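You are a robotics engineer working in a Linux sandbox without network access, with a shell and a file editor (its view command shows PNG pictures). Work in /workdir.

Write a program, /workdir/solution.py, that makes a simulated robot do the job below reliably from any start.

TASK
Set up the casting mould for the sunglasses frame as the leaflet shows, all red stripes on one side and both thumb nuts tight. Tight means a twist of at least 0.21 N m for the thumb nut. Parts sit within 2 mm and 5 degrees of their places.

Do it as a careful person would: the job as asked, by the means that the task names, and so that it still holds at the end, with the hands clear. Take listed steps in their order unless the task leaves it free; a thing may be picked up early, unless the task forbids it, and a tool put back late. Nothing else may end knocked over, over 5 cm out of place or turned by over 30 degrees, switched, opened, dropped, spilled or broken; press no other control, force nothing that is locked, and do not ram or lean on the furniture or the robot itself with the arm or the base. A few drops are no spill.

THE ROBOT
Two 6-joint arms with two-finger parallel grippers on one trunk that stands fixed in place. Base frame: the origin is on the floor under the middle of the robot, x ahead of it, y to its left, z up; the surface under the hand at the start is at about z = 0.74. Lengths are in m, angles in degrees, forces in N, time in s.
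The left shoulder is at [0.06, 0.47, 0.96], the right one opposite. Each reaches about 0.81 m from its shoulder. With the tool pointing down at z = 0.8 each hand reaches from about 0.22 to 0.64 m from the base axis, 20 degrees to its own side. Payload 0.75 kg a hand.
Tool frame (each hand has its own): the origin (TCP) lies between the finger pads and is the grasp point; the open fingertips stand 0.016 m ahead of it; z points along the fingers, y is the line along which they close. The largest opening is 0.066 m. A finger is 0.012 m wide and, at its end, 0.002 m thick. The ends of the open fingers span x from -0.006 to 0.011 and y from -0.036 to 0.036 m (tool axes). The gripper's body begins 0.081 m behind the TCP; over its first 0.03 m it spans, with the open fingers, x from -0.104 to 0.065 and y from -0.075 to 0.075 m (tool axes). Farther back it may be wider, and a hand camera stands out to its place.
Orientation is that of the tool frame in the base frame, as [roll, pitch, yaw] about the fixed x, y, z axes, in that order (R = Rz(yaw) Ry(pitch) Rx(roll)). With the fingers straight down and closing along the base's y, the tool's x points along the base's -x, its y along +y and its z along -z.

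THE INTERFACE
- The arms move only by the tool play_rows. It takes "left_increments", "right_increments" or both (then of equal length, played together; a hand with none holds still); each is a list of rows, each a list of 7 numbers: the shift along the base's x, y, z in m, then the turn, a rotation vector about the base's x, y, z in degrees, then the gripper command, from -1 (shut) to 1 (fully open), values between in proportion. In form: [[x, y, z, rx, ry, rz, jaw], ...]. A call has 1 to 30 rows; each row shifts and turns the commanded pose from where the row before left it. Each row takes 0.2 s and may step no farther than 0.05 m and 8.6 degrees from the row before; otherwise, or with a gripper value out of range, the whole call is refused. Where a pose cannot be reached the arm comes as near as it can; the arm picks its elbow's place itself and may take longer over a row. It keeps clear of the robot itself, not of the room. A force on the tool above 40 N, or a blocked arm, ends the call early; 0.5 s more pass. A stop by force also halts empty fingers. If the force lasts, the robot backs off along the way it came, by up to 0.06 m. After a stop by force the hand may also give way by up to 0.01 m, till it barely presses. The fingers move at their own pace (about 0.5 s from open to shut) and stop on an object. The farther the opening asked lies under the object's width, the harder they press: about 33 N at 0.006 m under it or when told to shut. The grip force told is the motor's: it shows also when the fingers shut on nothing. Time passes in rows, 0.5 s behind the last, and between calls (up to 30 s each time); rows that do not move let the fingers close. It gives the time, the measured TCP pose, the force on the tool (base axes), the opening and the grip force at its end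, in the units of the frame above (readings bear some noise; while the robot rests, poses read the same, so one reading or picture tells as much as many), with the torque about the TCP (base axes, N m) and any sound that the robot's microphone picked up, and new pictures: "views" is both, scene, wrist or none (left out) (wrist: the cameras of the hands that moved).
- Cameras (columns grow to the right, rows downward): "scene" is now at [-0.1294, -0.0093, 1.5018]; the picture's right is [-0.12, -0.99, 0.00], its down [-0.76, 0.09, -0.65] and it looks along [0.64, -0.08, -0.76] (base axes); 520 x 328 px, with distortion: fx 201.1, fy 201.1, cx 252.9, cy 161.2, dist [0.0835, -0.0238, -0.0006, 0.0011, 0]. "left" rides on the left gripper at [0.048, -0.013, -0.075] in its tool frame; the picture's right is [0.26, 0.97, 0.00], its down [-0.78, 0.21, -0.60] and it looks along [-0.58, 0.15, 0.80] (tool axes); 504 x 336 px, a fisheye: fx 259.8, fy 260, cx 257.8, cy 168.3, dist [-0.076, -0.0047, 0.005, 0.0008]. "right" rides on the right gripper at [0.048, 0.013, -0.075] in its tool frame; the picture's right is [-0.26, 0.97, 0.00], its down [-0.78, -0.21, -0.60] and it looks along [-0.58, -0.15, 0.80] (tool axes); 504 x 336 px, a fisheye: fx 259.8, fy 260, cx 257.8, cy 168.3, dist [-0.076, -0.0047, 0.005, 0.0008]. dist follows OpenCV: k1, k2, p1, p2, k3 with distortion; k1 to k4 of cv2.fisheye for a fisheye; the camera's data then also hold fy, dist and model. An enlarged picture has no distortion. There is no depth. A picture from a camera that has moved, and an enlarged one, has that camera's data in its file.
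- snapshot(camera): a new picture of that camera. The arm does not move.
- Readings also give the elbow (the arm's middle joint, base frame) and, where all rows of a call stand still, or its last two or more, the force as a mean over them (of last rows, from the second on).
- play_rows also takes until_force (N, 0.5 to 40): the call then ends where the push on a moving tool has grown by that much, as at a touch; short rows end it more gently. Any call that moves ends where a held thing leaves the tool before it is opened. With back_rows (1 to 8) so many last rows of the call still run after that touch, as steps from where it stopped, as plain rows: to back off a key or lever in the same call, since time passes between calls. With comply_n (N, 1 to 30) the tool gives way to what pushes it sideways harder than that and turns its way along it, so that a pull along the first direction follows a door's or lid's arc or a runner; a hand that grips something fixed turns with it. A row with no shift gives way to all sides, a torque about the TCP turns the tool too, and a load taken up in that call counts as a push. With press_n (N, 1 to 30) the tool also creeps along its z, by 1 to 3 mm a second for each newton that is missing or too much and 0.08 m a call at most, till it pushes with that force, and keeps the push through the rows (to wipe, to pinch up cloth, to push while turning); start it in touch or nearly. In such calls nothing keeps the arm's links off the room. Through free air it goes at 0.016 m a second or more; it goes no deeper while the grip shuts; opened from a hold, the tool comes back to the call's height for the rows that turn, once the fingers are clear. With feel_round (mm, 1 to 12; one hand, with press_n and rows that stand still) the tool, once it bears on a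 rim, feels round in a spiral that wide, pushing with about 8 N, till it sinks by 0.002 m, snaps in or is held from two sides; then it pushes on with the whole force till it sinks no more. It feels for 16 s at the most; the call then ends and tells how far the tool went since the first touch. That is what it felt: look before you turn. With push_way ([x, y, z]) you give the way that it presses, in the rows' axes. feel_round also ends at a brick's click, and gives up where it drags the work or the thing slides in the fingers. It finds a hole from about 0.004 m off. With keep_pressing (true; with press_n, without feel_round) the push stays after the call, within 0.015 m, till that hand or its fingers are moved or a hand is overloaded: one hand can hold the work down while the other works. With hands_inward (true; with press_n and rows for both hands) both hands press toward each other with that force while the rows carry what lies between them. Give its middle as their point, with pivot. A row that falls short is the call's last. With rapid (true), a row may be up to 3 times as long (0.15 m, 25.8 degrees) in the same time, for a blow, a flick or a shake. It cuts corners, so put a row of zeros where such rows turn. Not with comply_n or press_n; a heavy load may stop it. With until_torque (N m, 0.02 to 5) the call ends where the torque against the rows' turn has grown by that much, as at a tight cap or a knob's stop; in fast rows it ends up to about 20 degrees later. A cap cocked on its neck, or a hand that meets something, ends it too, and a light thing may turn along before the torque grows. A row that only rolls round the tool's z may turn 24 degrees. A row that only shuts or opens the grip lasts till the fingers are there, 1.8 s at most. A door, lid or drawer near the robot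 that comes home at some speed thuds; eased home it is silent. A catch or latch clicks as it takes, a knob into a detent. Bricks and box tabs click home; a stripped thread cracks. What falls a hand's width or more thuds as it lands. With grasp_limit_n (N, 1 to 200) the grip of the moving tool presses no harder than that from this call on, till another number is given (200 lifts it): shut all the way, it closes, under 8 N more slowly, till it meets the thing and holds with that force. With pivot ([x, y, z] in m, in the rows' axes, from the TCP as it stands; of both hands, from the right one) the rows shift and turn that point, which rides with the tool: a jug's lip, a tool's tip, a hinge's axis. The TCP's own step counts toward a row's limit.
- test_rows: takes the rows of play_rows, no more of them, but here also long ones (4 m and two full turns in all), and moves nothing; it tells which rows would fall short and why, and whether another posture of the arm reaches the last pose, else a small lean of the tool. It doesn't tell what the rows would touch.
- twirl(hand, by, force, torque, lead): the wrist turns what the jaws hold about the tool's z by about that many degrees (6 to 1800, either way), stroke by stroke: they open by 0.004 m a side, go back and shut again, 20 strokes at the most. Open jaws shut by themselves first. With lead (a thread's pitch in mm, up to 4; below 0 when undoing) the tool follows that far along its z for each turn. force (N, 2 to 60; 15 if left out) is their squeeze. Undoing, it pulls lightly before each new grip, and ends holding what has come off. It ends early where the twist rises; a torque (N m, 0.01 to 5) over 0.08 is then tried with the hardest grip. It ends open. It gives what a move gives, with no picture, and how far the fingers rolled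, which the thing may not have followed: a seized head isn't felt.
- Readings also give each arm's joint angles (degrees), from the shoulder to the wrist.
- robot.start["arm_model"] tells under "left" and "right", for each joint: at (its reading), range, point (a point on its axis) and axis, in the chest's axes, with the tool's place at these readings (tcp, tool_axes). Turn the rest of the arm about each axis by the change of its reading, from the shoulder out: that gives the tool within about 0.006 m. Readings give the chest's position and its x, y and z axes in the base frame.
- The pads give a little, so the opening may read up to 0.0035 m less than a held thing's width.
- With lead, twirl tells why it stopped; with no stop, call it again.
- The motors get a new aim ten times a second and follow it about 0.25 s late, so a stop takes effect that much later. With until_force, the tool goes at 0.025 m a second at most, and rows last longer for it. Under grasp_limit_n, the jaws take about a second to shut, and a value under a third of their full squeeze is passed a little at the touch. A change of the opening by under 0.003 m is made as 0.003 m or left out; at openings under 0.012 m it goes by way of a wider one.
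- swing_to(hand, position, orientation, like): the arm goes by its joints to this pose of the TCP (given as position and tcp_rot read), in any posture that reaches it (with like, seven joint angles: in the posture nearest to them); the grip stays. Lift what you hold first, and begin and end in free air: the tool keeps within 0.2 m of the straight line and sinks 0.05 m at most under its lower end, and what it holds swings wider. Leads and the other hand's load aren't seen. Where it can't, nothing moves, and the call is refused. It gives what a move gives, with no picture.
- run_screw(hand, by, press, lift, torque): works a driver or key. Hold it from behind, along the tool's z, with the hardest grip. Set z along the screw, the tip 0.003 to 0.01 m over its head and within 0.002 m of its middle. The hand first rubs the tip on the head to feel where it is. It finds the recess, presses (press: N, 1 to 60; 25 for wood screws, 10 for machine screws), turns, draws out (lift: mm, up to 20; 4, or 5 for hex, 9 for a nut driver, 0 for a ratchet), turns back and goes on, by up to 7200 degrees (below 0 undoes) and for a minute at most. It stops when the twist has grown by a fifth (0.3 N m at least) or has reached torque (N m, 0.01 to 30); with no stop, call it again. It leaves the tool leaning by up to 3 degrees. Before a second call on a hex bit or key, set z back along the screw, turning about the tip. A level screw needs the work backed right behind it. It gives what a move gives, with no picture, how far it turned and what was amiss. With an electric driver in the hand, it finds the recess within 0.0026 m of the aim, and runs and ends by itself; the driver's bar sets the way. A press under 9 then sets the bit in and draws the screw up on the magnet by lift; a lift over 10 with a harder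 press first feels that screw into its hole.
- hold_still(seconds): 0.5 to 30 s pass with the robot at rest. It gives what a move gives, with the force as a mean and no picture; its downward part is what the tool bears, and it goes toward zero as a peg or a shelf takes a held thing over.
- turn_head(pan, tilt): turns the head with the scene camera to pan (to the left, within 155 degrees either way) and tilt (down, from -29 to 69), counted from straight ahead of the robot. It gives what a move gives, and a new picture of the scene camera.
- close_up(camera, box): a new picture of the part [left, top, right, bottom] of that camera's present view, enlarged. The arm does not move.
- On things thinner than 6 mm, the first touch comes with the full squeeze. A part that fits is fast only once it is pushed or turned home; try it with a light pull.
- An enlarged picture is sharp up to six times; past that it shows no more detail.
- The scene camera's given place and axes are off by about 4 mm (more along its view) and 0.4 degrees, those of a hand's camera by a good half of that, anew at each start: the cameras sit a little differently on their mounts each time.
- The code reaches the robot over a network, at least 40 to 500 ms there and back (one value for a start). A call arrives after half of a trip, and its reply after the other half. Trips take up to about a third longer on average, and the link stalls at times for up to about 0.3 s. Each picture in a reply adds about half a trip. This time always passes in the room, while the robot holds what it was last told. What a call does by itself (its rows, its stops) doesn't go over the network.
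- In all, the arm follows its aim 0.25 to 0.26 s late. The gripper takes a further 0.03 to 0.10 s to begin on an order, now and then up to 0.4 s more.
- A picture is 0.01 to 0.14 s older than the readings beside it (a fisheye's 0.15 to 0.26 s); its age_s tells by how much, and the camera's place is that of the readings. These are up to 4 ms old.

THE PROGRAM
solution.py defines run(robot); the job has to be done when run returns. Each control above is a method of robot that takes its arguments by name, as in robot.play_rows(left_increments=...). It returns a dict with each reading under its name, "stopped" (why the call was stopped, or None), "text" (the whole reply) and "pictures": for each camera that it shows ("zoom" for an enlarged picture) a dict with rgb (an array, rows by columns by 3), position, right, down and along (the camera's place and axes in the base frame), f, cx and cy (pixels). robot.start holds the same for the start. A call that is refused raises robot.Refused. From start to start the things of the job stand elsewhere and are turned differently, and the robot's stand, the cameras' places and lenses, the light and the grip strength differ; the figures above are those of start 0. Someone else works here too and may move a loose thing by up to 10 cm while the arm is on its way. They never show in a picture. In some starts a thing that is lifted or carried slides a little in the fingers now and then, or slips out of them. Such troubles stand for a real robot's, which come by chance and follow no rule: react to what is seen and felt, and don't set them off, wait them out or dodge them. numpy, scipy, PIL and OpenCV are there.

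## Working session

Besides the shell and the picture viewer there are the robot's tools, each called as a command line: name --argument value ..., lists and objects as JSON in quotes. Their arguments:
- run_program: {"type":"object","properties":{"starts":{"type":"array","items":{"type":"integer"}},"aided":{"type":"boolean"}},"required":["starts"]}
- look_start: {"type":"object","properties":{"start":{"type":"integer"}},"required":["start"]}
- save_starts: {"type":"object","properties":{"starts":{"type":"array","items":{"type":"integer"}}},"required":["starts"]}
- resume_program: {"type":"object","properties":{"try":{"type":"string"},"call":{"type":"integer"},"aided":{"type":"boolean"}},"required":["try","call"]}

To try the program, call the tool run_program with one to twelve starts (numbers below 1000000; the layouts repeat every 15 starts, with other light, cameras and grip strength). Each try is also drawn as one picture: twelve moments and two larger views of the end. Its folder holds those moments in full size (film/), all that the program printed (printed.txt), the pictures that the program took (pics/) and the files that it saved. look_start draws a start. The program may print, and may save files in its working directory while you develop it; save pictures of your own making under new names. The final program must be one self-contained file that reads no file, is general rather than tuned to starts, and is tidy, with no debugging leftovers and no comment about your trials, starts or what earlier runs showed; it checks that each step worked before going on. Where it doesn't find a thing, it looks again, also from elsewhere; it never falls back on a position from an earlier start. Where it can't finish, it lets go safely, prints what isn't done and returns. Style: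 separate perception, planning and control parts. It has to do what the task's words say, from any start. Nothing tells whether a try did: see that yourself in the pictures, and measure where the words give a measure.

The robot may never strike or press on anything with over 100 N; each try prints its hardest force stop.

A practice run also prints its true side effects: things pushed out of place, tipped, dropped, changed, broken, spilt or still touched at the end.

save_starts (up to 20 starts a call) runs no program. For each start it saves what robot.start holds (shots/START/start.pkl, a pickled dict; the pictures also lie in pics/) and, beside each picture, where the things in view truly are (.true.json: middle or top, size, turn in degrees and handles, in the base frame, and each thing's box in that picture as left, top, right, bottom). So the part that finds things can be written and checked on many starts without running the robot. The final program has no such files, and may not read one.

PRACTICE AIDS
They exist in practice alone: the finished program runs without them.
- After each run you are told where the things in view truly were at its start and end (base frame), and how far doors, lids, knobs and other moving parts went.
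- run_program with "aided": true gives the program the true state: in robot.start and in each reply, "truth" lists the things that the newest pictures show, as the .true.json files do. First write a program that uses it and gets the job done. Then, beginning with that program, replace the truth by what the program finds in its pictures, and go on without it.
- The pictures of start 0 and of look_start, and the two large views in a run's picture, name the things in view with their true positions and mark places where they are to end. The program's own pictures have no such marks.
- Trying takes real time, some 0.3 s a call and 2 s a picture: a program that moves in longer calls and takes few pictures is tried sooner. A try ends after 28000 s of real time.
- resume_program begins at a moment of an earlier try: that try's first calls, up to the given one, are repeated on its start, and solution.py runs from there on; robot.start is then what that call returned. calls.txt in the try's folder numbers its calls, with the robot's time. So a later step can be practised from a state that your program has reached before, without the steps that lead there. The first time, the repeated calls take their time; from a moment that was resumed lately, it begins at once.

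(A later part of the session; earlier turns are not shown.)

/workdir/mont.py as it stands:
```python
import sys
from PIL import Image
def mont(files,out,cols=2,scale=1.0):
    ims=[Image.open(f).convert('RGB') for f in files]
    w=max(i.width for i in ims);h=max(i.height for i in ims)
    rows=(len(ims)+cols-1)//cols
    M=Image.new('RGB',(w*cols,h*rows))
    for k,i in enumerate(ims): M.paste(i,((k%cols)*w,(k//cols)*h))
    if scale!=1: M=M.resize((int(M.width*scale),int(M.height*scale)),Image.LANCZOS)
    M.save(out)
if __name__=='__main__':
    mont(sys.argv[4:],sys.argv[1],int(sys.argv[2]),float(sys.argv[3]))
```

run_program --starts '[8,9,10,11,12,13,14]' --aided true

```text
start 8: the program ran to its end; ended at 8 s after 5 calls; force stops 0; side effects: none; picture: runs/005_start8/film.png
truly, at the start (base frame, m): cavity plate middle [0.445, 0.233, 0.766], turned -90.0 degrees; cover plate middle [0.542, 0.234, 0.765], turned -90.0 degrees; clamp bar middle [0.622, 0.234, 0.763], turned -90.0 degrees; blue lens core middle [0.389, -0.394, 0.763], turned 147.0 degrees; yellow lens core middle [0.466, -0.364, 0.763], turned 97.0 degrees; nose core middle [0.655, -0.257, 0.747], turned -59.0 degrees; hinge insert middle [0.464, -0.223, 0.756], turned -90.0 degrees; guide pin middle [0.396, -0.456, 0.751], turned 134.0 degrees; core pin middle [0.365, -0.22, 0.754], turned -64.0 degrees; thick washer middle [0.521, -0.233, 0.761], turned -90.0 degrees; vent riser middle [0.634, -0.179, 0.746], turned -29.0 degrees; hinge insert middle [0.409, -0.193, 0.751], turned -97.0 degrees; guide pin middle [0.428, -0.458, 0.751], turned -151.0 degrees; core pin middle [0.556, -0.457, 0.751], turned -173.0 degrees; vent riser middle [0.633, -0.33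, 0.762], turned 65.0 degrees; pouring funnel middle [0.501, -0.48, 0.752], turned -113.0 degrees
truly, at the end (base frame, m): cavity plate middle [0.445, 0.233, 0.766], turned -90.0 degrees; cover plate middle [0.542, 0.234, 0.765], turned -90.0 degrees; clamp bar middle [0.622, 0.234, 0.763], turned -90.0 degrees; blue lens core middle [0.389, -0.394, 0.763], turned 147.0 degrees; yellow lens core middle [0.466, -0.364, 0.763], turned 97.0 degrees; nose core middle [0.655, -0.257, 0.747], turned -59.0 degrees; guide pin middle [0.396, -0.456, 0.751], turned 134.0 degrees; core pin middle [0.365, -0.22, 0.754], turned -64.0 degrees; vent riser middle [0.634, -0.179, 0.746], turned -29.0 degrees; hinge insert middle [0.409, -0.193, 0.751], turned -97.0 degrees; guide pin middle [0.428, -0.458, 0.751], turned -151.0 degrees; vent riser middle [0.633, -0.33, 0.762], turned 65.0 degrees; pouring funnel middle [0.501, -0.48, 0.752], turned -113.0 degrees; thumb nut middle [0.609, -0.42, 0.759], turned -31.0 degrees; thumb nut middle [0.396, -0.306, 0.759], turned -173.0 degrees

start 9: the program ran to its end; ended at 7 s after 5 calls; force stops 0; side effects: none; picture: runs/005_start9/film.png
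truly, at the start (base frame, m): cavity plate middle [0.434, 0.229, 0.766], turned -66.0 degrees; cover plate middle [0.522, 0.269, 0.765], turned -66.0 degrees; clamp bar middle [0.595, 0.301, 0.763], turned -66.0 degrees; blue lens core middle [0.407, -0.399, 0.763], turned -90.0 degrees; yellow lens core middle [0.392, -0.212, 0.763], turned 48.0 degrees; nose core middle [0.389, -0.471, 0.747], turned 150.0 degrees; hinge insert middle [0.367, -0.264, 0.751], turned -107.0 degrees; core pin middle [0.364, -0.347, 0.754], turned -83.0 degrees; thick washer middle [0.521, -0.233, 0.761], turned -90.0 degrees; vent riser middle [0.573, -0.184, 0.746], turned 129.0 degrees; guide pin middle [0.468, -0.457, 0.751], turned 133.0 degrees; thick washer middle [0.521, -0.289, 0.761], turned -90.0 degrees; vent riser middle [0.527, -0.473, 0.746], turned 179.0 degrees; pouring funnel middle [0.631, -0.247, 0.762], turned 63.0 degrees; thumb nut middle [0.633, -0.377, 0.752], turned -134.0 degrees; thumb nut middle [0.529, -0.376, 0.759], turned 8.0 degrees
truly, at the end (base frame, m): cavity plate middle [0.434, 0.229, 0.766], turned -66.0 degrees; cover plate middle [0.522, 0.269, 0.765], turned -66.0 degrees; clamp bar middle [0.595, 0.301, 0.763], turned -66.0 degrees; blue lens core middle [0.407, -0.399, 0.763], turned -90.0 degrees; yellow lens core middle [0.392, -0.212, 0.763], turned 48.0 degrees; nose core middle [0.389, -0.471, 0.747], turned 150.0 degrees; hinge insert middle [0.367, -0.264, 0.751], turned -107.0 degrees; core pin middle [0.364, -0.347, 0.754], turned -83.0 degrees; vent riser middle [0.573, -0.184, 0.746], turned 129.0 degrees; guide pin middle [0.468, -0.457, 0.751], turned 133.0 degrees; vent riser middle [0.527, -0.473, 0.746], turned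 179.0 degrees; pouring funnel middle [0.631, -0.247, 0.762], turned 63.0 degrees; thumb nut middle [0.633, -0.377, 0.752], turned -134.0 degrees; thumb nut middle [0.529, -0.376, 0.759], turned 8.0 degrees

start 10: the program ran to its end; ended at 5 s after 5 calls; force stops 0; side effects: none; picture: runs/005_start10/film.png
truly, at the start (base frame, m): cavity plate middle [0.362, 0.192, 0.766], turned -69.0 degrees; cover plate middle [0.453, 0.226, 0.765], turned -69.0 degrees; clamp bar middle [0.528, 0.254, 0.763], turned -69.0 degrees; blue lens core middle [0.365, -0.472, 0.763], turned -145.0 degrees; yellow lens core middle [0.39, -0.323, 0.763], turned -173.0 degrees; nose core middle [0.357, -0.375, 0.763], turned -90.0 degrees; hinge insert middle [0.414, -0.273, 0.756], turned -90.0 degrees; guide pin middle [0.472, -0.244, 0.751], turned 59.0 degrees; core pin middle [0.581, -0.423, 0.754], turned 11.0 degrees; thick washer middle [0.471, -0.283, 0.761], turned -90.0 degrees; vent riser middle [0.583, -0.329, 0.762], turned 85.0 degrees; hinge insert middle [0.436, -0.509, 0.751], turned -174.0 degrees; guide pin middle [0.363, -0.244, 0.751], turned -15.0 degrees; core pin middle [0.414, -0.478, 0.759], turned -90.0 degrees; thick washer middle [0.471, -0.339, 0.761], turned -90.0 degrees; vent riser middle [0.517, -0.509, 0.762], turned 80.0 degrees
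truly, at the end (base frame, m): cavity plate middle [0.362, 0.192, 0.766], turned -69.0 degrees; cover plate middle [0.453, 0.226, 0.765], turned -69.0 degrees; clamp bar middle [0.528, 0.254, 0.763], turned -69.0 degrees; blue lens core middle [0.365, -0.472, 0.763], turned -145.0 degrees; yellow lens core middle [0.39, -0.323, 0.763], turned -173.0 degrees; nose core middle [0.357, -0.375, 0.763], turned -90.0 degrees; hinge insert middle [0.414, -0.273, 0.756], turned -90.0 degrees; guide pin middle [0.472, -0.244, 0.751], turned 59.0 degrees; thick washer middle [0.471, -0.283, 0.761], turned -90.0 degrees; vent riser middle [0.583, -0.329, 0.762], turned 85.0 degrees; guide pin middle [0.363, -0.244, 0.751], turned -15.0 degrees; thick washer middle [0.471, -0.339, 0.761], turned -90.0 degrees; vent riser middle [0.517, -0.509, 0.762], turned 80.0 degrees; pouring funnel middle [0.596, -0.285, 0.752], turned 152.0 degrees; thumb nut middle [0.447, -0.469, 0.759], turned -85.0 degrees; thumb nut middle [0.576, -0.507, 0.753], turned -97.0 degrees

start 11: the program ran to its end; ended at 6 s after 5 calls; force stops 0; side effects: none; picture: runs/005_start11/film.png
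truly, at the start (base frame, m): cavity plate middle [0.482, 0.224, 0.766], turned -106.0 degrees; cover plate middle [0.575, 0.197, 0.765], turned -106.0 degrees; clamp bar middle [0.651, 0.174, 0.763], turned -106.0 degrees; blue lens core middle [0.496, -0.403, 0.763], turned 49.0 degrees; yellow lens core middle [0.457, -0.301, 0.763], turned -90.0 degrees; nose core middle [0.467, -0.521, 0.75], turned -5.0 degrees; hinge insert middle [0.417, -0.262, 0.751], turned 81.0 degrees; guide pin middle [0.514, -0.355, 0.756], turned -90.0 degrees; core pin middle [0.416, -0.303, 0.754], turned 45.0 degrees; thick washer middle [0.571, -0.283, 0.761], turned -90.0 degrees; vent riser middle [0.48, -0.226, 0.746], turned 3.0 degrees; guide pin middle [0.421, -0.386, 0.751], turned -88.0 degrees; core pin middle [0.416, -0.426, 0.754], turned -120.0 degrees; thick washer middle [0.571, -0.339, 0.761], turned -90.0 degrees; vent riser middle [0.637, -0.453, 0.767], turned -90.0 degrees; pouring funnel middle [0.683, -0.384, 0.762], turned 135.0 degrees
truly, at the end (base frame, m): cavity plate middle [0.482, 0.224, 0.766], turned -106.0 degrees; cover plate middle [0.575, 0.197, 0.765], turned -106.0 degrees; clamp bar middle [0.651, 0.174, 0.763], turned -106.0 degrees; blue lens core middle [0.496, -0.403, 0.763], turned 49.0 degrees; yellow lens core middle [0.457, -0.301, 0.763], turned -90.0 degrees; nose core middle [0.467, -0.521, 0.75], turned -5.0 degrees; hinge insert middle [0.417, -0.262, 0.751], turned 81.0 degrees; guide pin middle [0.514, -0.355, 0.756], turned -90.0 degrees; core pin middle [0.416, -0.303, 0.754], turned 45.0 degrees; vent riser middle [0.48, -0.226, 0.746], turned 3.0 degrees; guide pin middle [0.421, -0.386, 0.751], turned -88.0 degrees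; core pin middle [0.416, -0.426, 0.754], turned -120.0 degrees; vent riser middle [0.637, -0.453, 0.767], turned -90.0 degrees; pouring funnel middle [0.683, -0.384, 0.762], turned 135.0 degrees; thumb nut middle [0.632, -0.328, 0.759], turned -61.0 degrees; thumb nut middle [0.649, -0.258, 0.759], turned 165.0 degrees

start 12: the program ran to its end; ended at 6 s after 5 calls; force stops 0; side effects: none; picture: runs/005_start12/film.png
truly, at the start (base frame, m): cavity plate middle [0.504, 0.232, 0.766], turned -101.0 degrees; cover plate middle [0.599, 0.212, 0.765], turned -101.0 degrees; clamp bar middle [0.678, 0.197, 0.763], turned -101.0 degrees; blue lens core middle [0.457, -0.449, 0.763], turned -90.0 degrees; yellow lens core middle [0.462, -0.315, 0.763], turned -176.0 degrees; nose core middle [0.501, -0.228, 0.75], turned 140.0 degrees; vent riser middle [0.637, -0.297, 0.767], turned -90.0 degrees; thick washer middle [0.571, -0.339, 0.761], turned -90.0 degrees; vent riser middle [0.681, -0.499, 0.762], turned 101.0 degrees; pouring funnel middle [0.557, -0.524, 0.752], turned -6.0 degrees; thumb nut middle [0.633, -0.456, 0.759], turned -110.0 degrees; thumb nut middle [0.413, -0.389, 0.75], turned 91.0 degrees; bolster plate middle [0.579, -0.095, 0.775], turned -90.0 degrees; right mould parts board middle [0.549, -0.375, 0.751], turned -90.0 degrees; left mould parts board middle [0.588, 0.215, 0.749], turned -101.0 degrees
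truly, at the end (base frame, m): cavity plate middle [0.504, 0.232, 0.766], turned -101.0 degrees; cover plate middle [0.599, 0.212, 0.765], turned -101.0 degrees; clamp bar middle [0.678, 0.197, 0.763], turned -101.0 degrees; blue lens core middle [0.457, -0.449, 0.763], turned -90.0 degrees; yellow lens core middle [0.462, -0.315, 0.763], turned -176.0 degrees; nose core middle [0.501, -0.228, 0.75], turned 140.0 degrees; vent riser middle [0.637, -0.297, 0.767], turned -90.0 degrees; vent riser middle [0.681, -0.499, 0.762], turned 101.0 degrees; pouring funnel middle [0.557, -0.524, 0.752], turned -6.0 degrees; thumb nut middle [0.633, -0.456, 0.759], turned -110.0 degrees; thumb nut middle [0.413, -0.389, 0.75], turned 91.0 degrees

start 13: the program ran to its end; ended at 6 s after 5 calls; force stops 0; side effects: none; picture: runs/005_start13/film.png
truly, at the start (base frame, m): cavity plate middle [0.425, 0.246, 0.766], turned -93.0 degrees; cover plate middle [0.522, 0.241, 0.765], turned -93.0 degrees; clamp bar middle [0.602, 0.237, 0.763], turned -93.0 degrees; blue lens core middle [0.358, -0.368, 0.763], turned -117.0 degrees; yellow lens core middle [0.386, -0.212, 0.763], turned -1.0 degrees; nose core middle [0.456, -0.174, 0.75], turned -169.0 degrees; hinge insert middle [0.443, -0.224, 0.756], turned -90.0 degrees; core pin middle [0.628, -0.233, 0.754], turned -71.0 degrees; thick washer middle [0.5, -0.234, 0.761], turned -90.0 degrees; vent riser middle [0.527, -0.477, 0.746], turned -4.0 degrees; guide pin middle [0.442, -0.347, 0.756], turned -90.0 degrees; core pin middle [0.441, -0.429, 0.759], turned -90.0 degrees; thick washer middle [0.499, -0.29, 0.761], turned -90.0 degrees; vent riser middle [0.63, -0.443, 0.762],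 turned -38.0 degrees; pouring funnel middle [0.565, -0.326, 0.767], turned -90.0 degrees; thumb nut middle [0.55, -0.445, 0.759], turned -87.0 degrees
truly, at the end (base frame, m): cavity plate middle [0.425, 0.246, 0.766], turned -93.0 degrees; cover plate middle [0.522, 0.241, 0.765], turned -93.0 degrees; clamp bar middle [0.602, 0.237, 0.763], turned -93.0 degrees; blue lens core middle [0.358, -0.368, 0.763], turned -117.0 degrees; yellow lens core middle [0.386, -0.212, 0.763], turned -1.0 degrees; nose core middle [0.456, -0.174, 0.75], turned -169.0 degrees; hinge insert middle [0.443, -0.224, 0.756], turned -90.0 degrees; core pin middle [0.628, -0.233, 0.754], turned -71.0 degrees; thick washer middle [0.5, -0.234, 0.761], turned -90.0 degrees; vent riser middle [0.527, -0.477, 0.746], turned -4.0 degrees; guide pin middle [0.442, -0.347, 0.756], turned -90.0 degrees; core pin middle [0.441, -0.429, 0.759], turned -90.0 degrees; vent riser middle [0.63, -0.443, 0.762], turned -38.0 degrees; pouring funnel middle [0.565, -0.326, 0.767], turned -90.0 degrees; thumb nut middle [0.55, -0.445, 0.759], turned -87.0 degrees; thumb nut middle [0.357, -0.305, 0.759], turned -101.0 degrees

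start 14: the program ran to its end; ended at 7 s after 5 calls; force stops 0; side effects: none; picture: runs/005_start14/film.png
truly, at the start (base frame, m): cavity plate middle [0.387, 0.249, 0.766], turned -79.0 degrees; cover plate middle [0.482, 0.268, 0.765], turned -79.0 degrees; clamp bar middle [0.561, 0.284, 0.763], turned -79.0 degrees; blue lens core middle [0.37, -0.447, 0.763], turned 74.0 degrees; yellow lens core middle [0.357, -0.251, 0.763], turned -90.0 degrees; nose core middle [0.468, -0.338, 0.763], turned 155.0 degrees; hinge insert middle [0.329, -0.19, 0.751], turned -64.0 degrees; guide pin middle [0.275, -0.069, 0.751], turned 1.0 degrees; core pin middle [0.414, -0.387, 0.759], turned -90.0 degrees; thick washer middle [0.471, -0.233, 0.761], turned -90.0 degrees; vent riser middle [0.537, -0.247, 0.767], turned -90.0 degrees; hinge insert middle [0.438, -0.19, 0.751], turned -104.0 degrees; guide pin middle [0.537, -0.187, 0.751], turned -5.0 degrees; core pin middle [0.425, -0.459, 0.754], turned 49.0 degrees; thick washer middle [0.471, -0.289, 0.761], turned -90.0 degrees; vent riser middle [0.458, -0.473, 0.746], turned 1.0 degrees
truly, at the end (base frame, m): cavity plate middle [0.387, 0.249, 0.766], turned -79.0 degrees; cover plate middle [0.482, 0.268, 0.765], turned -79.0 degrees; clamp bar middle [0.561, 0.284, 0.763], turned -79.0 degrees; blue lens core middle [0.37, -0.447, 0.763], turned 74.0 degrees; yellow lens core middle [0.357, -0.251, 0.763], turned -90.0 degrees; nose core middle [0.468, -0.338, 0.763], turned 155.0 degrees; hinge insert middle [0.329, -0.19, 0.751], turned -64.0 degrees; guide pin middle [0.275, -0.069, 0.751], turned 1.0 degrees; core pin middle [0.414, -0.387, 0.759], turned -90.0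 degrees; vent riser middle [0.537, -0.247, 0.767], turned -90.0 degrees; hinge insert middle [0.438, -0.19, 0.751], turned -104.0 degrees; core pin middle [0.425, -0.459, 0.754], turned 49.0 degrees; thick washer middle [0.471, -0.289, 0.761], turned -90.0 degrees; vent riser middle [0.458, -0.473, 0.746], turned 1.0 degrees; pouring funnel middle [0.581, -0.265, 0.762], turned 175.0 degrees; thumb nut middle [0.532, -0.461, 0.75], turned 71.0 degrees
```

View /workdir/v/a.png

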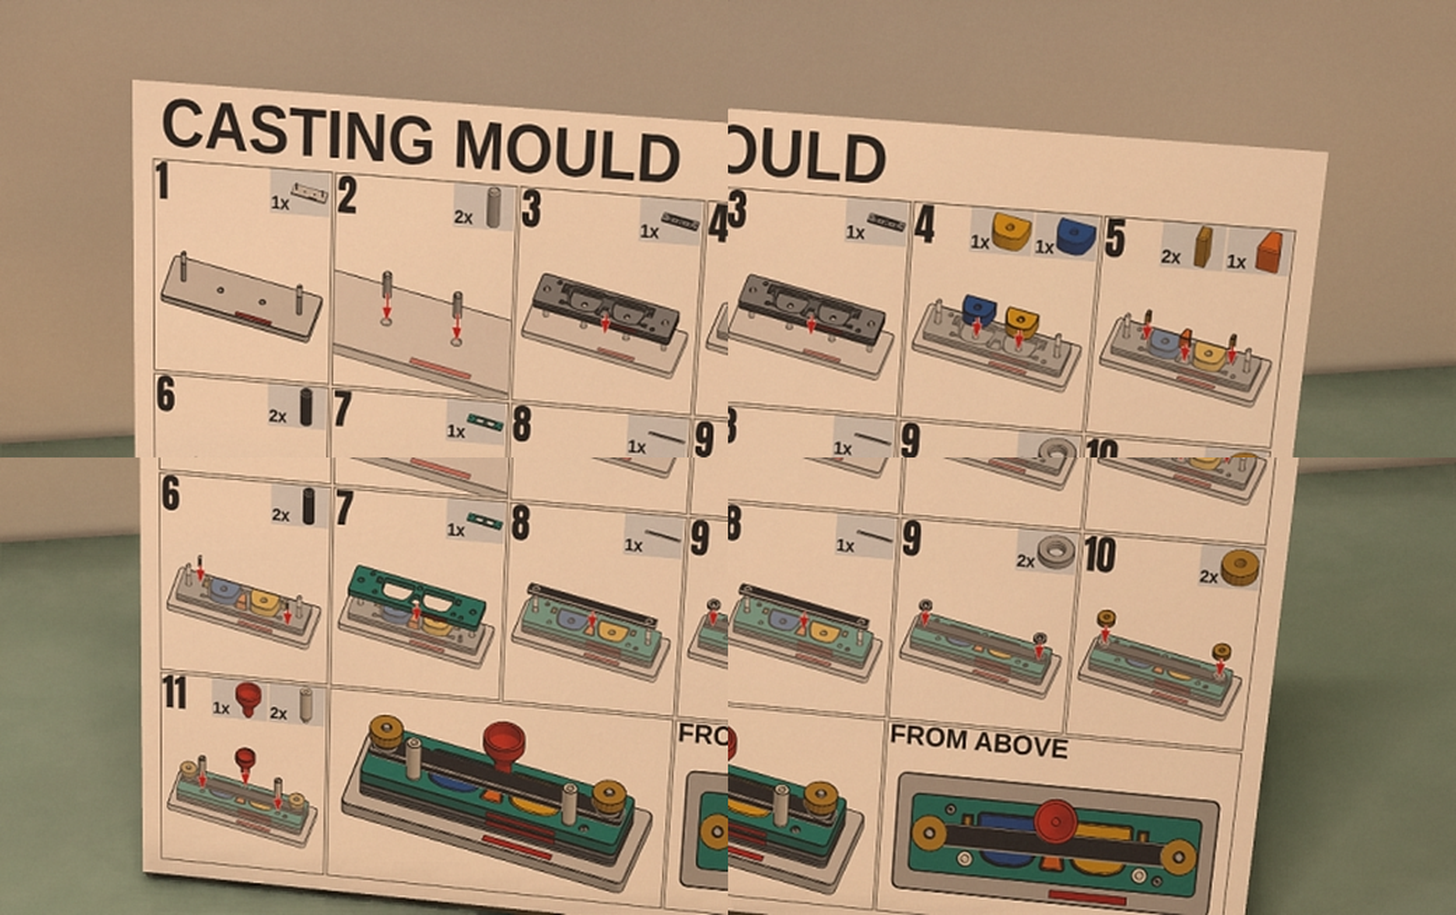

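```bash
cd /workdir; python3 mont.py v/a.png 3 1.1 runs/004_start{0,1,2,3,4,5,6,7}/pics/003_zoom.png runs/005_start8/pics/003_zoom.png; python3 mont.py v/b.png 3 1.1 runs/005_start{9,10,11,12,13,14}/pics/003_zoom.png;  python3 mont.py v/c.png 4 0.75 runs/004_start{0,1,2,3,4,5,6,7}/pics/002_scene.png runs/005_start{8,9,10,11,12,13,14}/pics/002_scene.png
```

```text
(no output)
```

View /workdir/v/a.png

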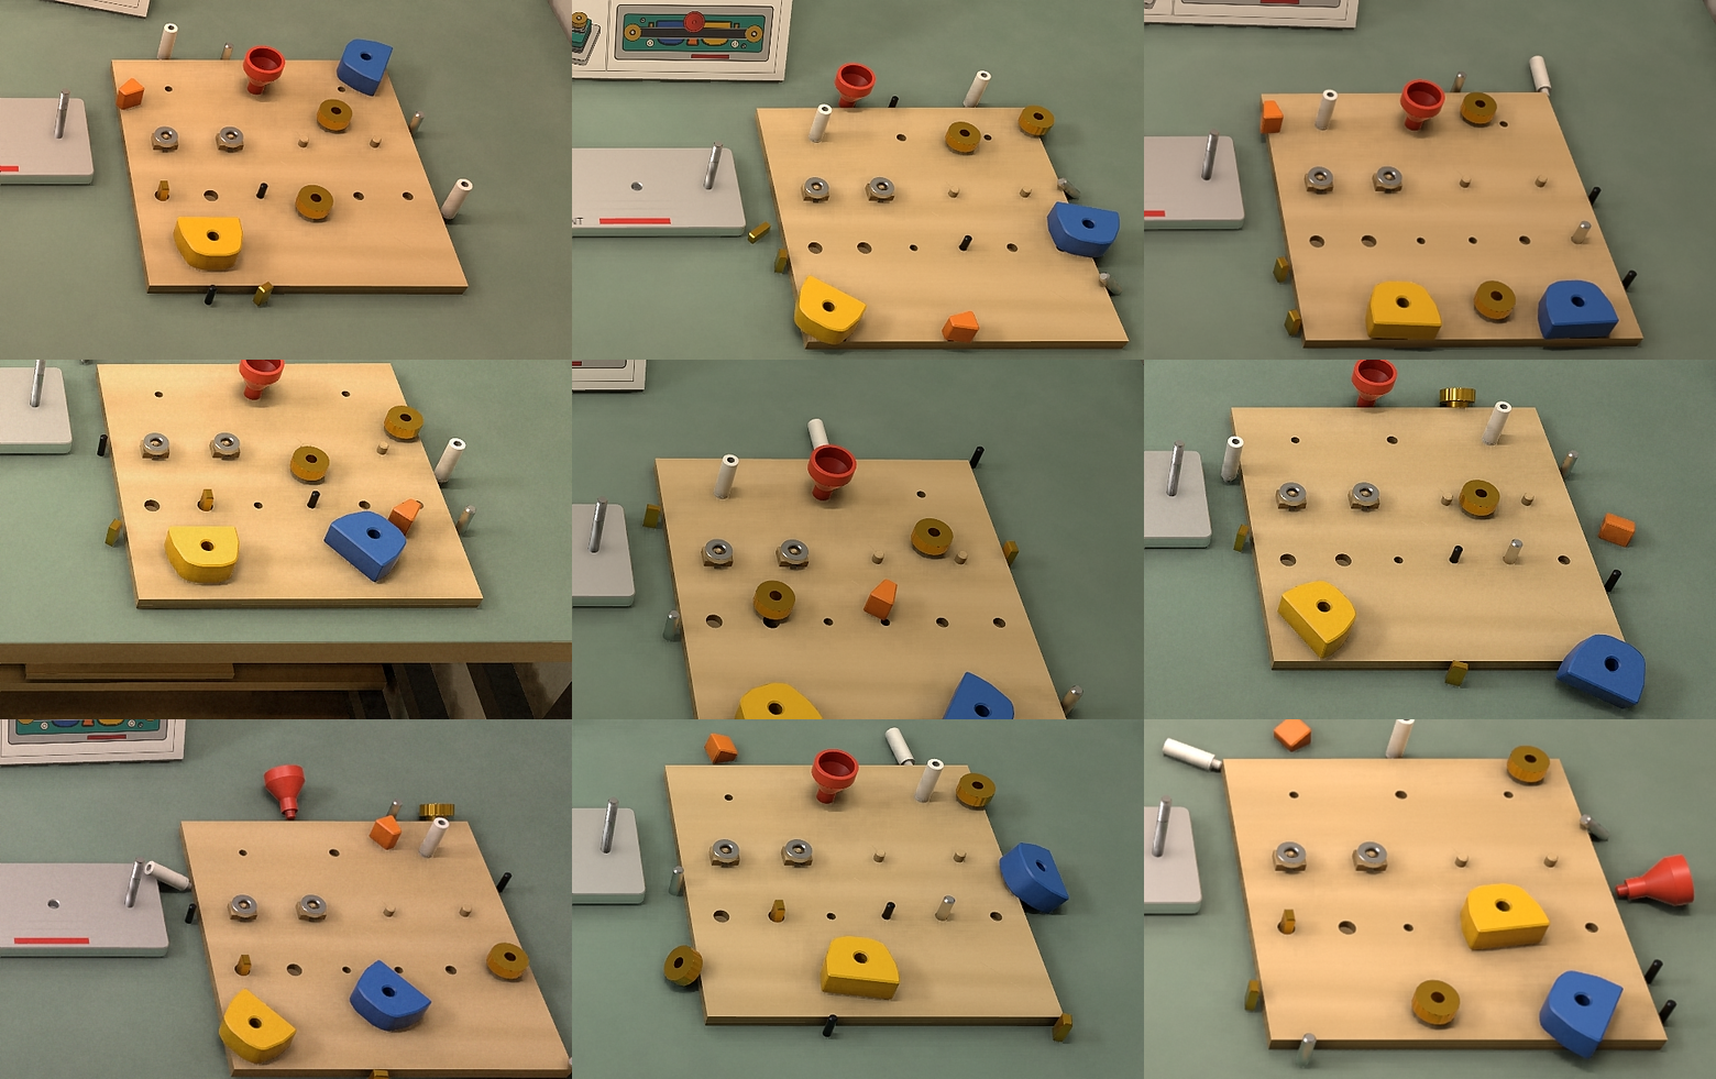

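View /workdir/v/b.png

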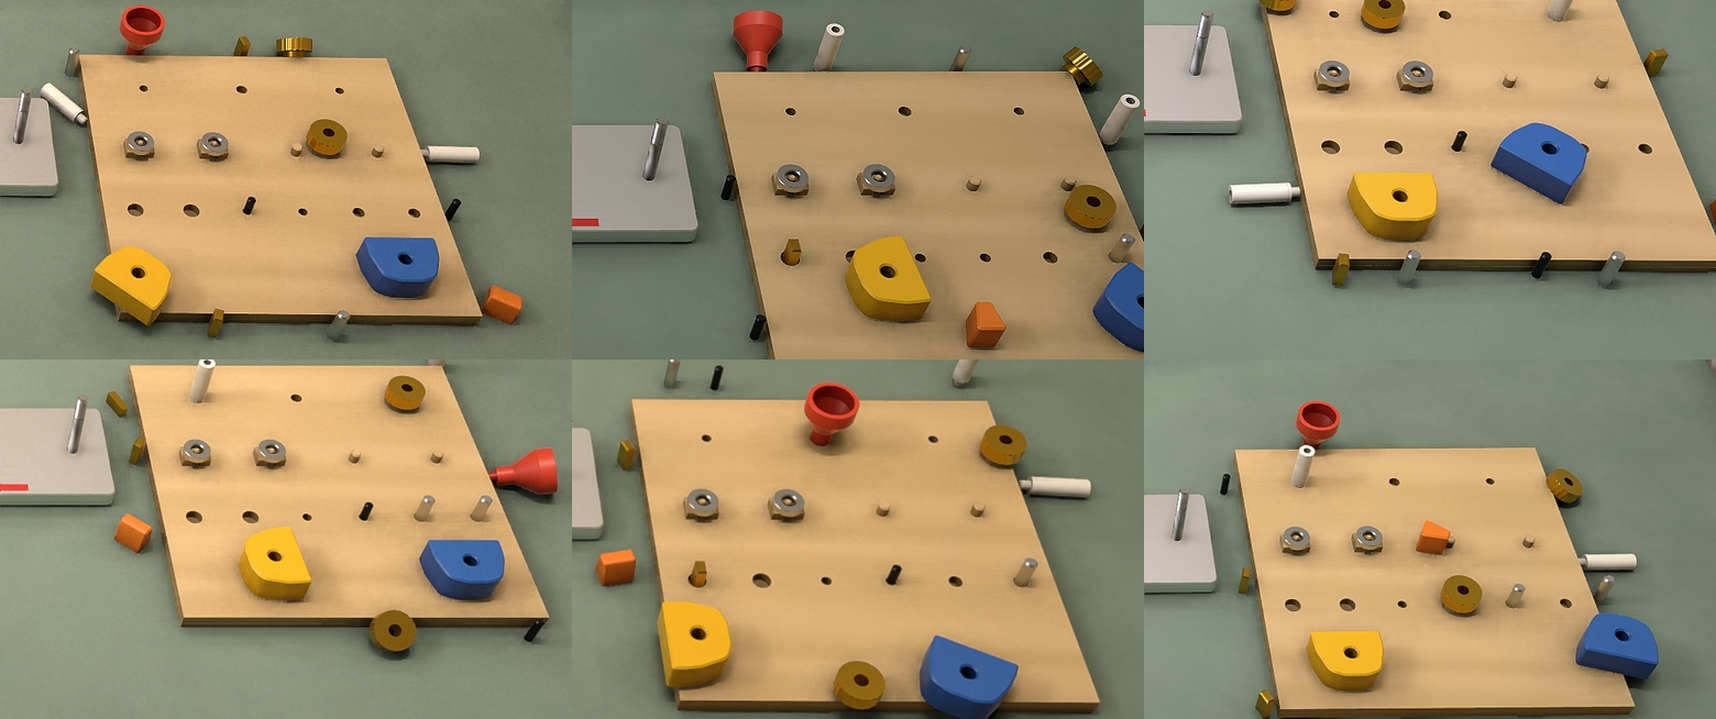

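View /workdir/v/c.png

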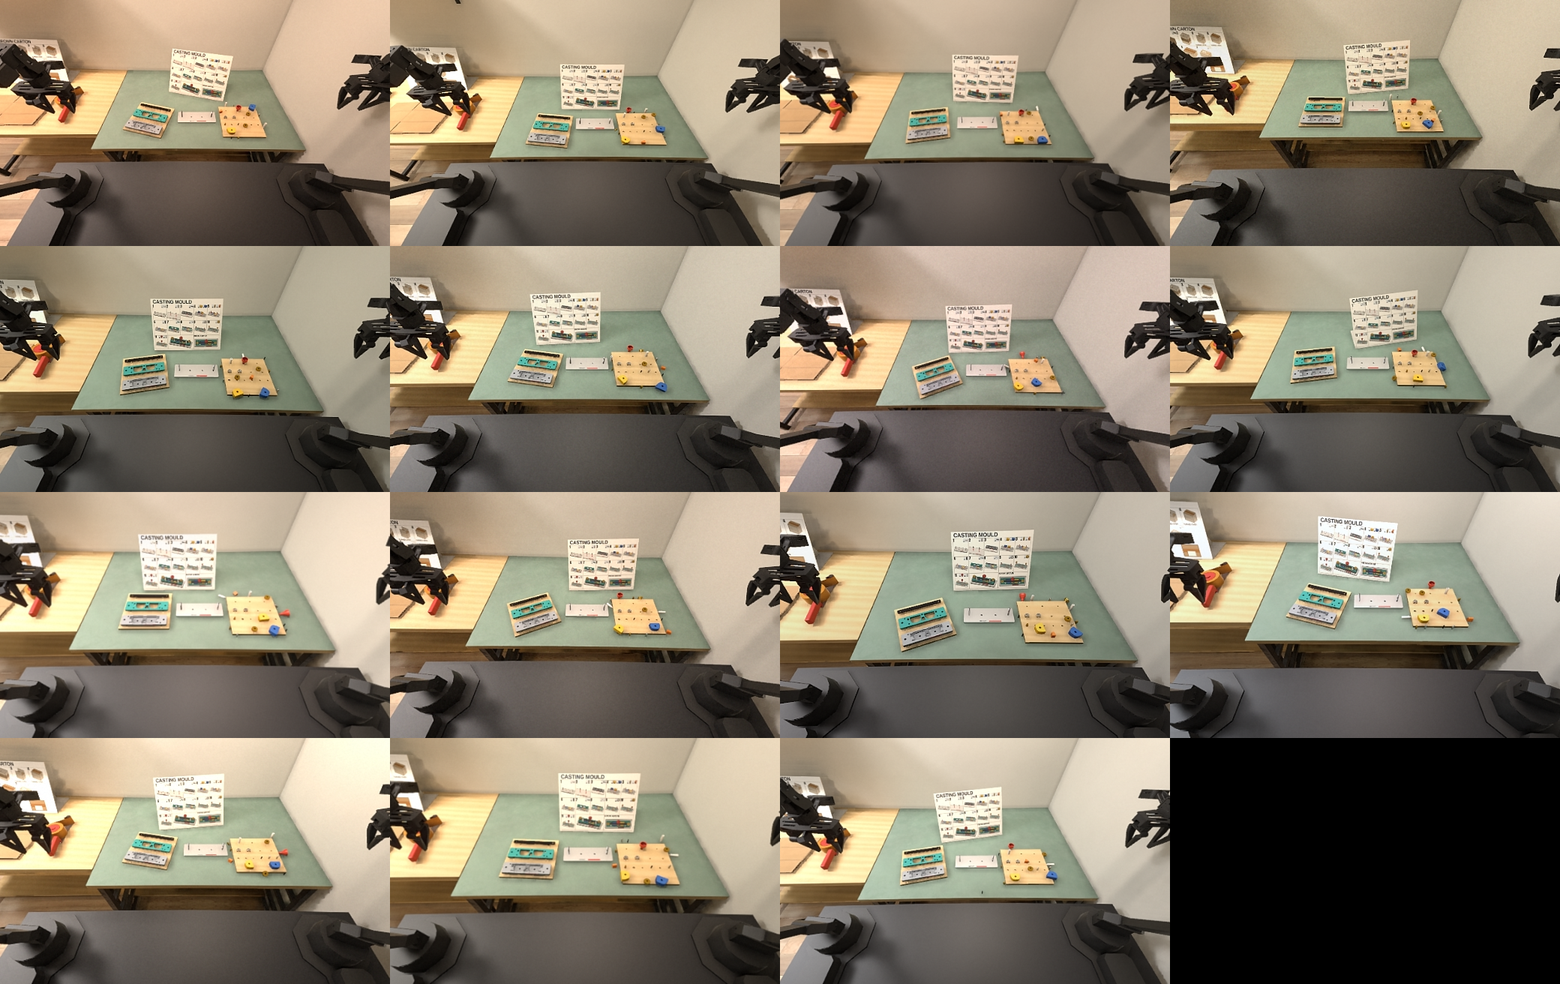

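```bash
cd /workdir
python3 - <<'EOF'
import pickle,glob,numpy as np
for i in range(15):
    f=glob.glob(f'/workdir/runs/00[45]_start{i}/survey.pkl')[0]
    o=pickle.load(open(f,'rb'))
    T={}
    for r in o:
        for t in r['truth']: T[(t['name'],tuple(t['centre']))]=t
    s=pickle.load(open(f'/workdir/shots/{i}/start.pkl','rb'))
    print(i,len(T),[(t['name'],t['tilt']) for t in T.values() if t['tilt']], [ (t['name'],t['centre'],t['size']) for t in T.values() if 'bo' in t['name']], s['pictures']['scene']['position'], s['pictures']['scene']['f'], s['pictures']['right']['f'], s['pictures']['right']['rgb'].shape)
    print('    ',o[0]['left_position'],o[0]['left_tcp_rot'],o[0]['right_position'],o[0]['right_tcp_rot'])
import json
for c in ['scene','left','right']:
    for t in json.load(open(f'/workdir/shots/12/pics/000_{c}.true.json'))['things']:
        if 'bo' in t['name']: print(t)
EOF
```

```text
0 19 [] [] [-0.1294 -0.0093  1.5018] 201.1 259.8 (336, 504, 3)
     [0.2512, 0.45, 1.1067] [-179.8, -0.6, 180.0] [0.2535, -0.5508, 1.1225] [179.6, -0.4, 180.0]
1 18 [('hinge insert', 90), ('core pin', 48), ('core pin', 45)] [] [-1.2580e-01 -7.0000e-04  1.5065e+00] 191.8 259.8 (336, 504, 3)
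     [0.2532, 0.4505, 1.1068] [-179.5, -1.5, 180.0] [0.2515, -0.5494, 1.1181] [179.5, -1.2, -179.8]
2 19 [('vent riser', 90)] [] [-0.1424  0.0103  1.4866] 203.0 259.8 (336, 504, 3)
     [0.2521, 0.4479, 1.1085] [-179.7, -1.1, 179.9] [0.2519, -0.5511, 1.1167] [179.3, -1.1, -179.9]
3 18 [] [] [-0.1183 -0.0108  1.5242] 221.8 259.8 (336, 504, 3)
     [0.2522, 0.4483, 1.1047] [-179.7, -1.3, -180.0] [0.2535, -0.5505, 1.1197] [179.3, -1.1, 180.0]
4 17 [('vent riser', 90)] [] [-0.135  -0.0213  1.4975] 226.0 259.8 (336, 504, 3)
     [0.2509, 0.4497, 1.1064] [-179.9, -1.3, 180.0] [0.2535, -0.5506, 1.1195] [179.4, -1.0, 180.0]
5 19 [('blue lens core', 22), ('nose core', 90), ('thumb nut', 51)] [] [-0.1265 -0.0169  1.5084] 224.6 259.8 (336, 504, 3)
     [0.2533, 0.4481, 1.1084] [-179.7, -0.9, 179.9] [0.2517, -0.5491, 1.1173] [179.2, -0.9, -179.9]
6 19 [('vent riser', 59), ('core pin', 48), ('pouring funnel', 70), ('thumb nut', 49)] [] [-0.1405 -0.0081  1.4883] 204.2 259.8 (336, 504, 3)
     [0.2516, 0.4497, 1.1113] [-179.9, -0.4, -180.0] [0.2531, -0.5497, 1.1213] [179.4, -0.7, 180.0]
7 16 [('blue lens core', 27), ('nose core', 90), ('vent riser', 90)] [] [-0.1243 -0.0022  1.5092] 222.9 259.8 (336, 504, 3)
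     [0.2525, 0.4503, 1.1053] [-179.7, -0.6, 179.9] [0.2528, -0.5503, 1.1182] [179.2, -1.0, -179.9]
8 17 [('nose core', 90), ('vent riser', 90), ('core pin', 49), ('pouring funnel', 70)] [] [-0.1374 -0.02    1.4942] 247.6 259.8 (336, 504, 3)
     [0.2519, 0.4466, 1.1052] [-179.8, -1.3, -180.0] [0.2522, -0.5485, 1.1192] [179.5, -0.4, -179.9]
9 19 [('nose core', 90), ('vent riser', 90), ('vent riser', 90), ('thumb nut', 52)] [] [-0.1331 -0.0092  1.4967] 228.5 259.8 (336, 504, 3)
     [0.2527, 0.4501, 1.1078] [-179.8, -0.6, -179.9] [0.2518, -0.5497, 1.1182] [179.4, -1.2, -180.0]
10 16 [] [] [-0.1383 -0.0206  1.4933] 255.1 259.8 (336, 504, 3)
     [0.2514, 0.4489, 1.1096] [-179.8, -1.0, 179.9] [0.2523, -0.5508, 1.116] [179.3, -1.0, -180.0]
11 17 [('nose core', 90), ('vent riser', 90)] [] [-0.1294  0.0032  1.5011] 264.3 259.8 (336, 504, 3)
     [0.2518, 0.4502, 1.1096] [-179.5, -0.5, -180.0] [0.2522, -0.5516, 1.1162] [179.1, -0.9, -179.9]
12 19 [('nose core', 90), ('pouring funnel', 70), ('thumb nut', 29), ('hinge insert', 90)] [] [-0.1374  0.0023  1.491 ] 236.5 259.8 (336, 504, 3)
     [0.2497, 0.4477, 1.1075] [-179.6, -0.9, 180.0] [0.2539, -0.5522, 1.1227] [179.5, -0.4, -179.9]
13 18 [('nose core', 90), ('vent riser', 90)] [] [-0.1219 -0.0062  1.5141] 256.8 259.8 (336, 504, 3)
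     [0.2518, 0.4484, 1.1078] [-179.8, -0.7, 180.0] [0.2523, -0.5504, 1.1192] [179.5, -0.8, 180.0]
14 16 [('vent riser', 90)] [] [-0.1392 -0.0125  1.4901] 216.9 259.8 (336, 504, 3)
     [0.252, 0.4511, 1.1083] [-179.7, -0.3, 180.0] [0.2522, -0.5511, 1.118] [179.4, -1.1, -179.9]
{'name': 'bolster plate', 'centre': [0.579, -0.095, 0.775], 'size': [0.248, 0.09, 0.07], 'yaw': -90.0, 'tilt': 0, 'foot_top_z': [0.74, 0.81], 'box': [251, 103, 312, 124]}
{'name': 'right mould parts board', 'centre': [0.549, -0.375, 0.751], 'size': [0.25, 0.25, 0.023], 'yaw': -90.0, 'tilt': 0, 'foot_top_z': [0.74, 0.763], 'box': [315, 97, 391, 148]}
{'name': 'left mould parts board', 'centre': [0.588, 0.215, 0.749], 'size': [0.25, 0.25, 0.019], 'yaw': -101.0, 'tilt': 0, 'foot_top_z': [0.74, 0.759], 'box': [171, 91, 238, 140]}
{'name': 'bolster plate', 'centre': [0.579, -0.095, 0.775], 'size': [0.248, 0.09, 0.07], 'yaw': -90.0, 'tilt': 0, 'foot_top_z': [0.74, 0.81], 'box': [82, 168, 236, 242]}
{'name': 'right mould parts board', 'centre': [0.549, -0.375, 0.751], 'size': [0.25, 0.25, 0.023], 'yaw': -90.0, 'tilt': 0, 'foot_top_z': [0.74, 0.763], 'box': [-9, 34, 95, 212]}
{'name': 'left mould parts board', 'centre': [0.588, 0.215, 0.749], 'size': [0.25, 0.25, 0.019], 'yaw': -101.0, 'tilt': 0, 'foot_top_z': [0.74, 0.759], 'box': [238, 141, 396, 282]}
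{'name': 'bolster plate', 'centre': [0.579, -0.095, 0.775], 'size': [0.248, 0.09, 0.07], 'yaw': -90.0, 'tilt': 0, 'foot_top_z': [0.74, 0.81], 'box': [383, 46, 490, 126]}
{'name': 'right mould parts board', 'centre': [0.549, -0.375, 0.751], 'size': [0.25, 0.25, 0.023], 'yaw': -90.0, 'tilt': 0, 'foot_top_z': [0.74, 0.763], 'box': [216, 17, 384, 177]}
{'name': 'left mould parts board', 'centre': [0.588, 0.215, 0.749], 'size': [0.25, 0.25, 0.019], 'yaw': -101.0, 'tilt': 0, 'foot_top_z': [0.74, 0.759], 'box': [456, 11, 523, 128]}
```

```bash
mkdir -p /workdir/dev; cd /workdir/dev; cat > kin.py <<'EOF'
import numpy as np
from scipy.spatial.transform import Rotation as Rot
def rx(a): c,s=np.cos(a),np.sin(a); return np.array([[1,0,0],[0,c,-s],[0,s,c]])
def ry(a): c,s=np.cos(a),np.sin(a); return np.array([[c,0,s],[0,1,0],[-s,0,c]])
def rz(a): c,s=np.cos(a),np.sin(a); return np.array([[c,-s,0],[s,c,0],[0,0,1]])
SH={'left':np.array([.06,.47,.96]),'right':np.array([.06,-.47,.96])}
SG={'left':np.array([-1,1,1,-1,1,-1.]),'right':np.ones(6)}
R0=np.array([[0,0,1.],[0,1,0],[-1,0,0]])
def q_of(r,h):
    a=r[h+'_joint angles']; return np.radians([a[0],a[1],a[3],a[4],a[5],a[6]])*SG[h]
def fk(q,h):
    A=rz(q[0])@ry(q[1]); p=SH[h]+A@[.06,0,.3]
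    B=A@ry(q[2]-np.pi/2); p=p+B@[.3,0,0]
    C=B@rx(q[3])@ry(q[4])@rx(q[5]); p=p+C@[.2,0,0]
    return p,C@R0
def ik(p,R,h,flip=False):
    w=p-.2*R[:,2]-SH[h]; q0=np.arctan2(w[1],w[0]); r=np.hypot(w[0],w[1]); d=np.hypot(r,w[2])
    l1=np.hypot(.06,.3);l2=.3
    if d>l1+l2: return None
    a=np.arccos((l1*l1+d*d-l2*l2)/(2*l1*d)); b=np.arccos((l1*l1+l2*l2-d*d)/(2*l1*l2))
    off=np.arctan2(.06,.3)
    q1=np.pi/2-np.arctan2(w[2],r)-a-off; q2=np.pi-b+off
    B=rz(q0)@ry(q1+q2-np.pi/2); M=B.T@R@R0.T
    q4=np.arccos(np.clip(M[0,0],-1,1)); q3=np.arctan2(M[1,0],-M[2,0]); q5=np.arctan2(M[0,1],M[0,2])
    return np.array([q0,q1,q2,q3,q4,q5])
def pose_of(r,h):
    return np.array(r[h+'_position']),Rot.from_euler('xyz',r[h+'_tcp_rot'],degrees=True).as_matrix()
DOWN=np.diag([-1.,1,-1])
def tool(head=0,tilt=0,spin=0):
    return rz(np.radians(head))@ry(-np.radians(tilt))@DOWN@rz(np.radians(spin))
EOF
cat > h.py <<'EOF'
import numpy as np, pickle, time
from kin import *
class H:
    def __init__(s,robot):
        s.robot=robot; s.r=robot.start; s.log=[]
        s.cmd={h:pose_of(s.r,h) for h in('left','right')}; s.jaw={'left':1,'right':1}
        s.log.append(dict(name='start',r=s.r,cmd=dict(s.cmd)))
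    def call(s,name,tag='',**kw):
        t=time.time()
        r=getattr(s.robot,name)(**kw)
        if 'left_position' in r: s.r=r
        s.log.append(dict(name=name,tag=tag,kw=kw,r=r,cmd=dict(s.cmd),dt=time.time()-t))
        return r
    def go(s,h,p=None,R=None,jaw=None,n=None,still=0,speed=.03,tag='',**kw):
        p0,R0_=s.cmd[h]
        p=p0 if p is None else np.array(p,float); R=R0_ if R is None else R
        if jaw is not None: s.jaw[h]=jaw
        rv=Rot.from_matrix(R@R0_.T).as_rotvec(degrees=True)
        n=n or max(1,int(np.ceil(max(np.linalg.norm(p-p0)/speed,np.linalg.norm(rv)/8))))
        rows=[list((p-p0)/n)+list(rv/n)+[s.jaw[h]]]*n+[[0]*6+[s.jaw[h]]]*still
        s.cmd[h]=(p,R)
        for i in range(0,len(rows),30):
            r=s.call('play_rows',tag=tag,**{h+'_increments':rows[i:i+30]},**kw)
        return r
    def snap(s,cam,tag=''): return s.call('snapshot',tag=tag,camera=cam)
    def zoom(s,cam,box,tag=''): return s.call('close_up',tag=tag,camera=cam,box=[int(round(b)) for b in box])
    def save(s,f='log.pkl'): pickle.dump(s.log,open(f,'wb'))
def project(c,P):
    d=np.atleast_2d(P)-c['position']; x=d@c['right'];y=d@c['down'];z=d@c['along']
    if c.get('model')=='fisheye':
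        r=np.hypot(x,y)+1e-12; t=np.arctan2(r,z); k=c['dist']
        td=t*(1+k[0]*t**2+k[1]*t**4+k[2]*t**6+k[3]*t**8)
        return np.stack([c['cx']+c['f']*td*x/r,c['cy']+c['fy']*td*y/r],-1)
    x=x/z;y=y/z
    if c.get('model')=='radial':
        k=c['dist'];r2=x*x+y*y;g=1+k[0]*r2+k[1]*r2*r2+k[4]*r2**3
        x,y=x*g+2*k[2]*x*y+k[3]*(r2+2*x*x),y*g+k[2]*(r2+2*y*y)+2*k[3]*x*y
    return np.stack([c['cx']+c['f']*x,c['cy']+c.get('fy',c['f'])*y],-1)
EOF
python3 - <<'EOF'
import pickle
from kin import *
s=pickle.load(open('/workdir/shots/0/start.pkl','rb'))
for h in ('left','right'):
    q=q_of(s,h); p,R=fk(q,h); P,RR=pose_of(s,h)
    print(p-P,Rot.from_matrix(R@RR.T).as_rotvec(degrees=True),np.degrees(ik(P,RR,h)-q))
EOF
cd ..; cat > solution.py <<'EOF'
import sys; sys.path.insert(0,'/workdir/dev')
from h import *
def run(robot):
    s=H(robot)
    try: body(s)
    finally: s.save()
def body(s):
    s.go('left',[.25,.45,1.1],DOWN)
    h='right'
    for base,R in [(np.array([.47,-.12,.87]),tool(40,15,0)),(np.array([.45,-.35,.87]),tool(0,0,0))]:
        s.go(h,base,R,tag='big')
        for k in range(2): s.go(h,tag='still')
        for ax in range(3):
            for sg,n in((1,8),(-1,14),(1,6)):
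                for k in range(n):
                    p=s.cmd[h][0].copy();p[ax]+=sg*.001
                    s.go(h,p,tag='step%d'%ax)
EOF
```

```text
[-0.00015405 -0.00056267 -0.00014577] [-0.08791034 -0.03534516 -0.09714922] [ 0.04137534 -0.02432468  0.01480622  0.00768338  0.10390859 -0.05405707]
[ 5.98083581e-04  3.08757801e-05 -2.56281195e-04] [-0.02148989 -0.03354934 -0.00401701] [-0.00049856 -0.09634173  0.07753571  0.02796203  0.04714863 -0.00385001]
```

run_program --starts '[0]'

```text
start 0: the program ran to its end; ended at 142 s after 175 calls; force stops 0; side effects: none; picture: runs/006_start0/film.png
truly, at the start (base frame, m): cavity plate middle [0.435, 0.284, 0.766], turned -105.0 degrees; cover plate middle [0.529, 0.258, 0.765], turned -105.0 degrees; clamp bar middle [0.606, 0.237, 0.763], turned -105.0 degrees; blue lens core middle [0.607, -0.424, 0.763], turned 152.0 degrees; yellow lens core middle [0.407, -0.251, 0.763], turned -90.0 degrees; nose core middle [0.569, -0.207, 0.763], turned 34.0 degrees; hinge insert middle [0.464, -0.223, 0.756], turned -90.0 degrees; guide pin middle [0.464, -0.305, 0.756], turned -90.0 degrees; thick washer middle [0.521, -0.233, 0.761], turned -90.0 degrees; hinge insert middle [0.367, -0.288, 0.751], turned -149.0 degrees; guide pin middle [0.366, -0.247, 0.751], turned -177.0 degrees; thick washer middle [0.521, -0.289, 0.761], turned -90.0 degrees; vent riser middle [0.45, -0.459, 0.762], turned -7.0 degrees; pouring funnel middle [0.587, -0.325, 0.767], turned -90.0 degrees; thumb nut middle [0.547, -0.384, 0.759], turned 96.0 degrees; thumb nut middle [0.45, -0.344, 0.759], turned -130.0 degrees
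truly, at the end (base frame, m): cavity plate middle [0.435, 0.284, 0.766], turned -105.0 degrees; cover plate middle [0.529, 0.258, 0.765], turned -105.0 degrees; clamp bar middle [0.606, 0.237, 0.763], turned -105.0 degrees; blue lens core middle [0.607, -0.424, 0.763], turned 152.0 degrees; yellow lens core middle [0.407, -0.251, 0.763], turned -90.0 degrees; hinge insert middle [0.464, -0.223, 0.756], turned -90.0 degrees; guide pin middle [0.464, -0.305, 0.756], turned -90.0 degrees; core pin middle [0.543, -0.456, 0.754], turned -118.0 degrees; hinge insert middle [0.367, -0.288, 0.751], turned -149.0 degrees; guide pin middle [0.366, -0.247, 0.751], turned -177.0 degrees; thick washer middle [0.521, -0.289, 0.761], turned -90.0 degrees; vent riser middle [0.45, -0.459, 0.762], turned -7.0 degrees; pouring funnel middle [0.587, -0.325, 0.767], turned -90.0 degrees; thumb nut middle [0.547, -0.384, 0.759], turned 96.0 degrees; thumb nut middle [0.45, -0.344, 0.759], turned -130.0 degrees; right mould parts board middle [0.499, -0.325, 0.751], turned -90.0 degrees
```

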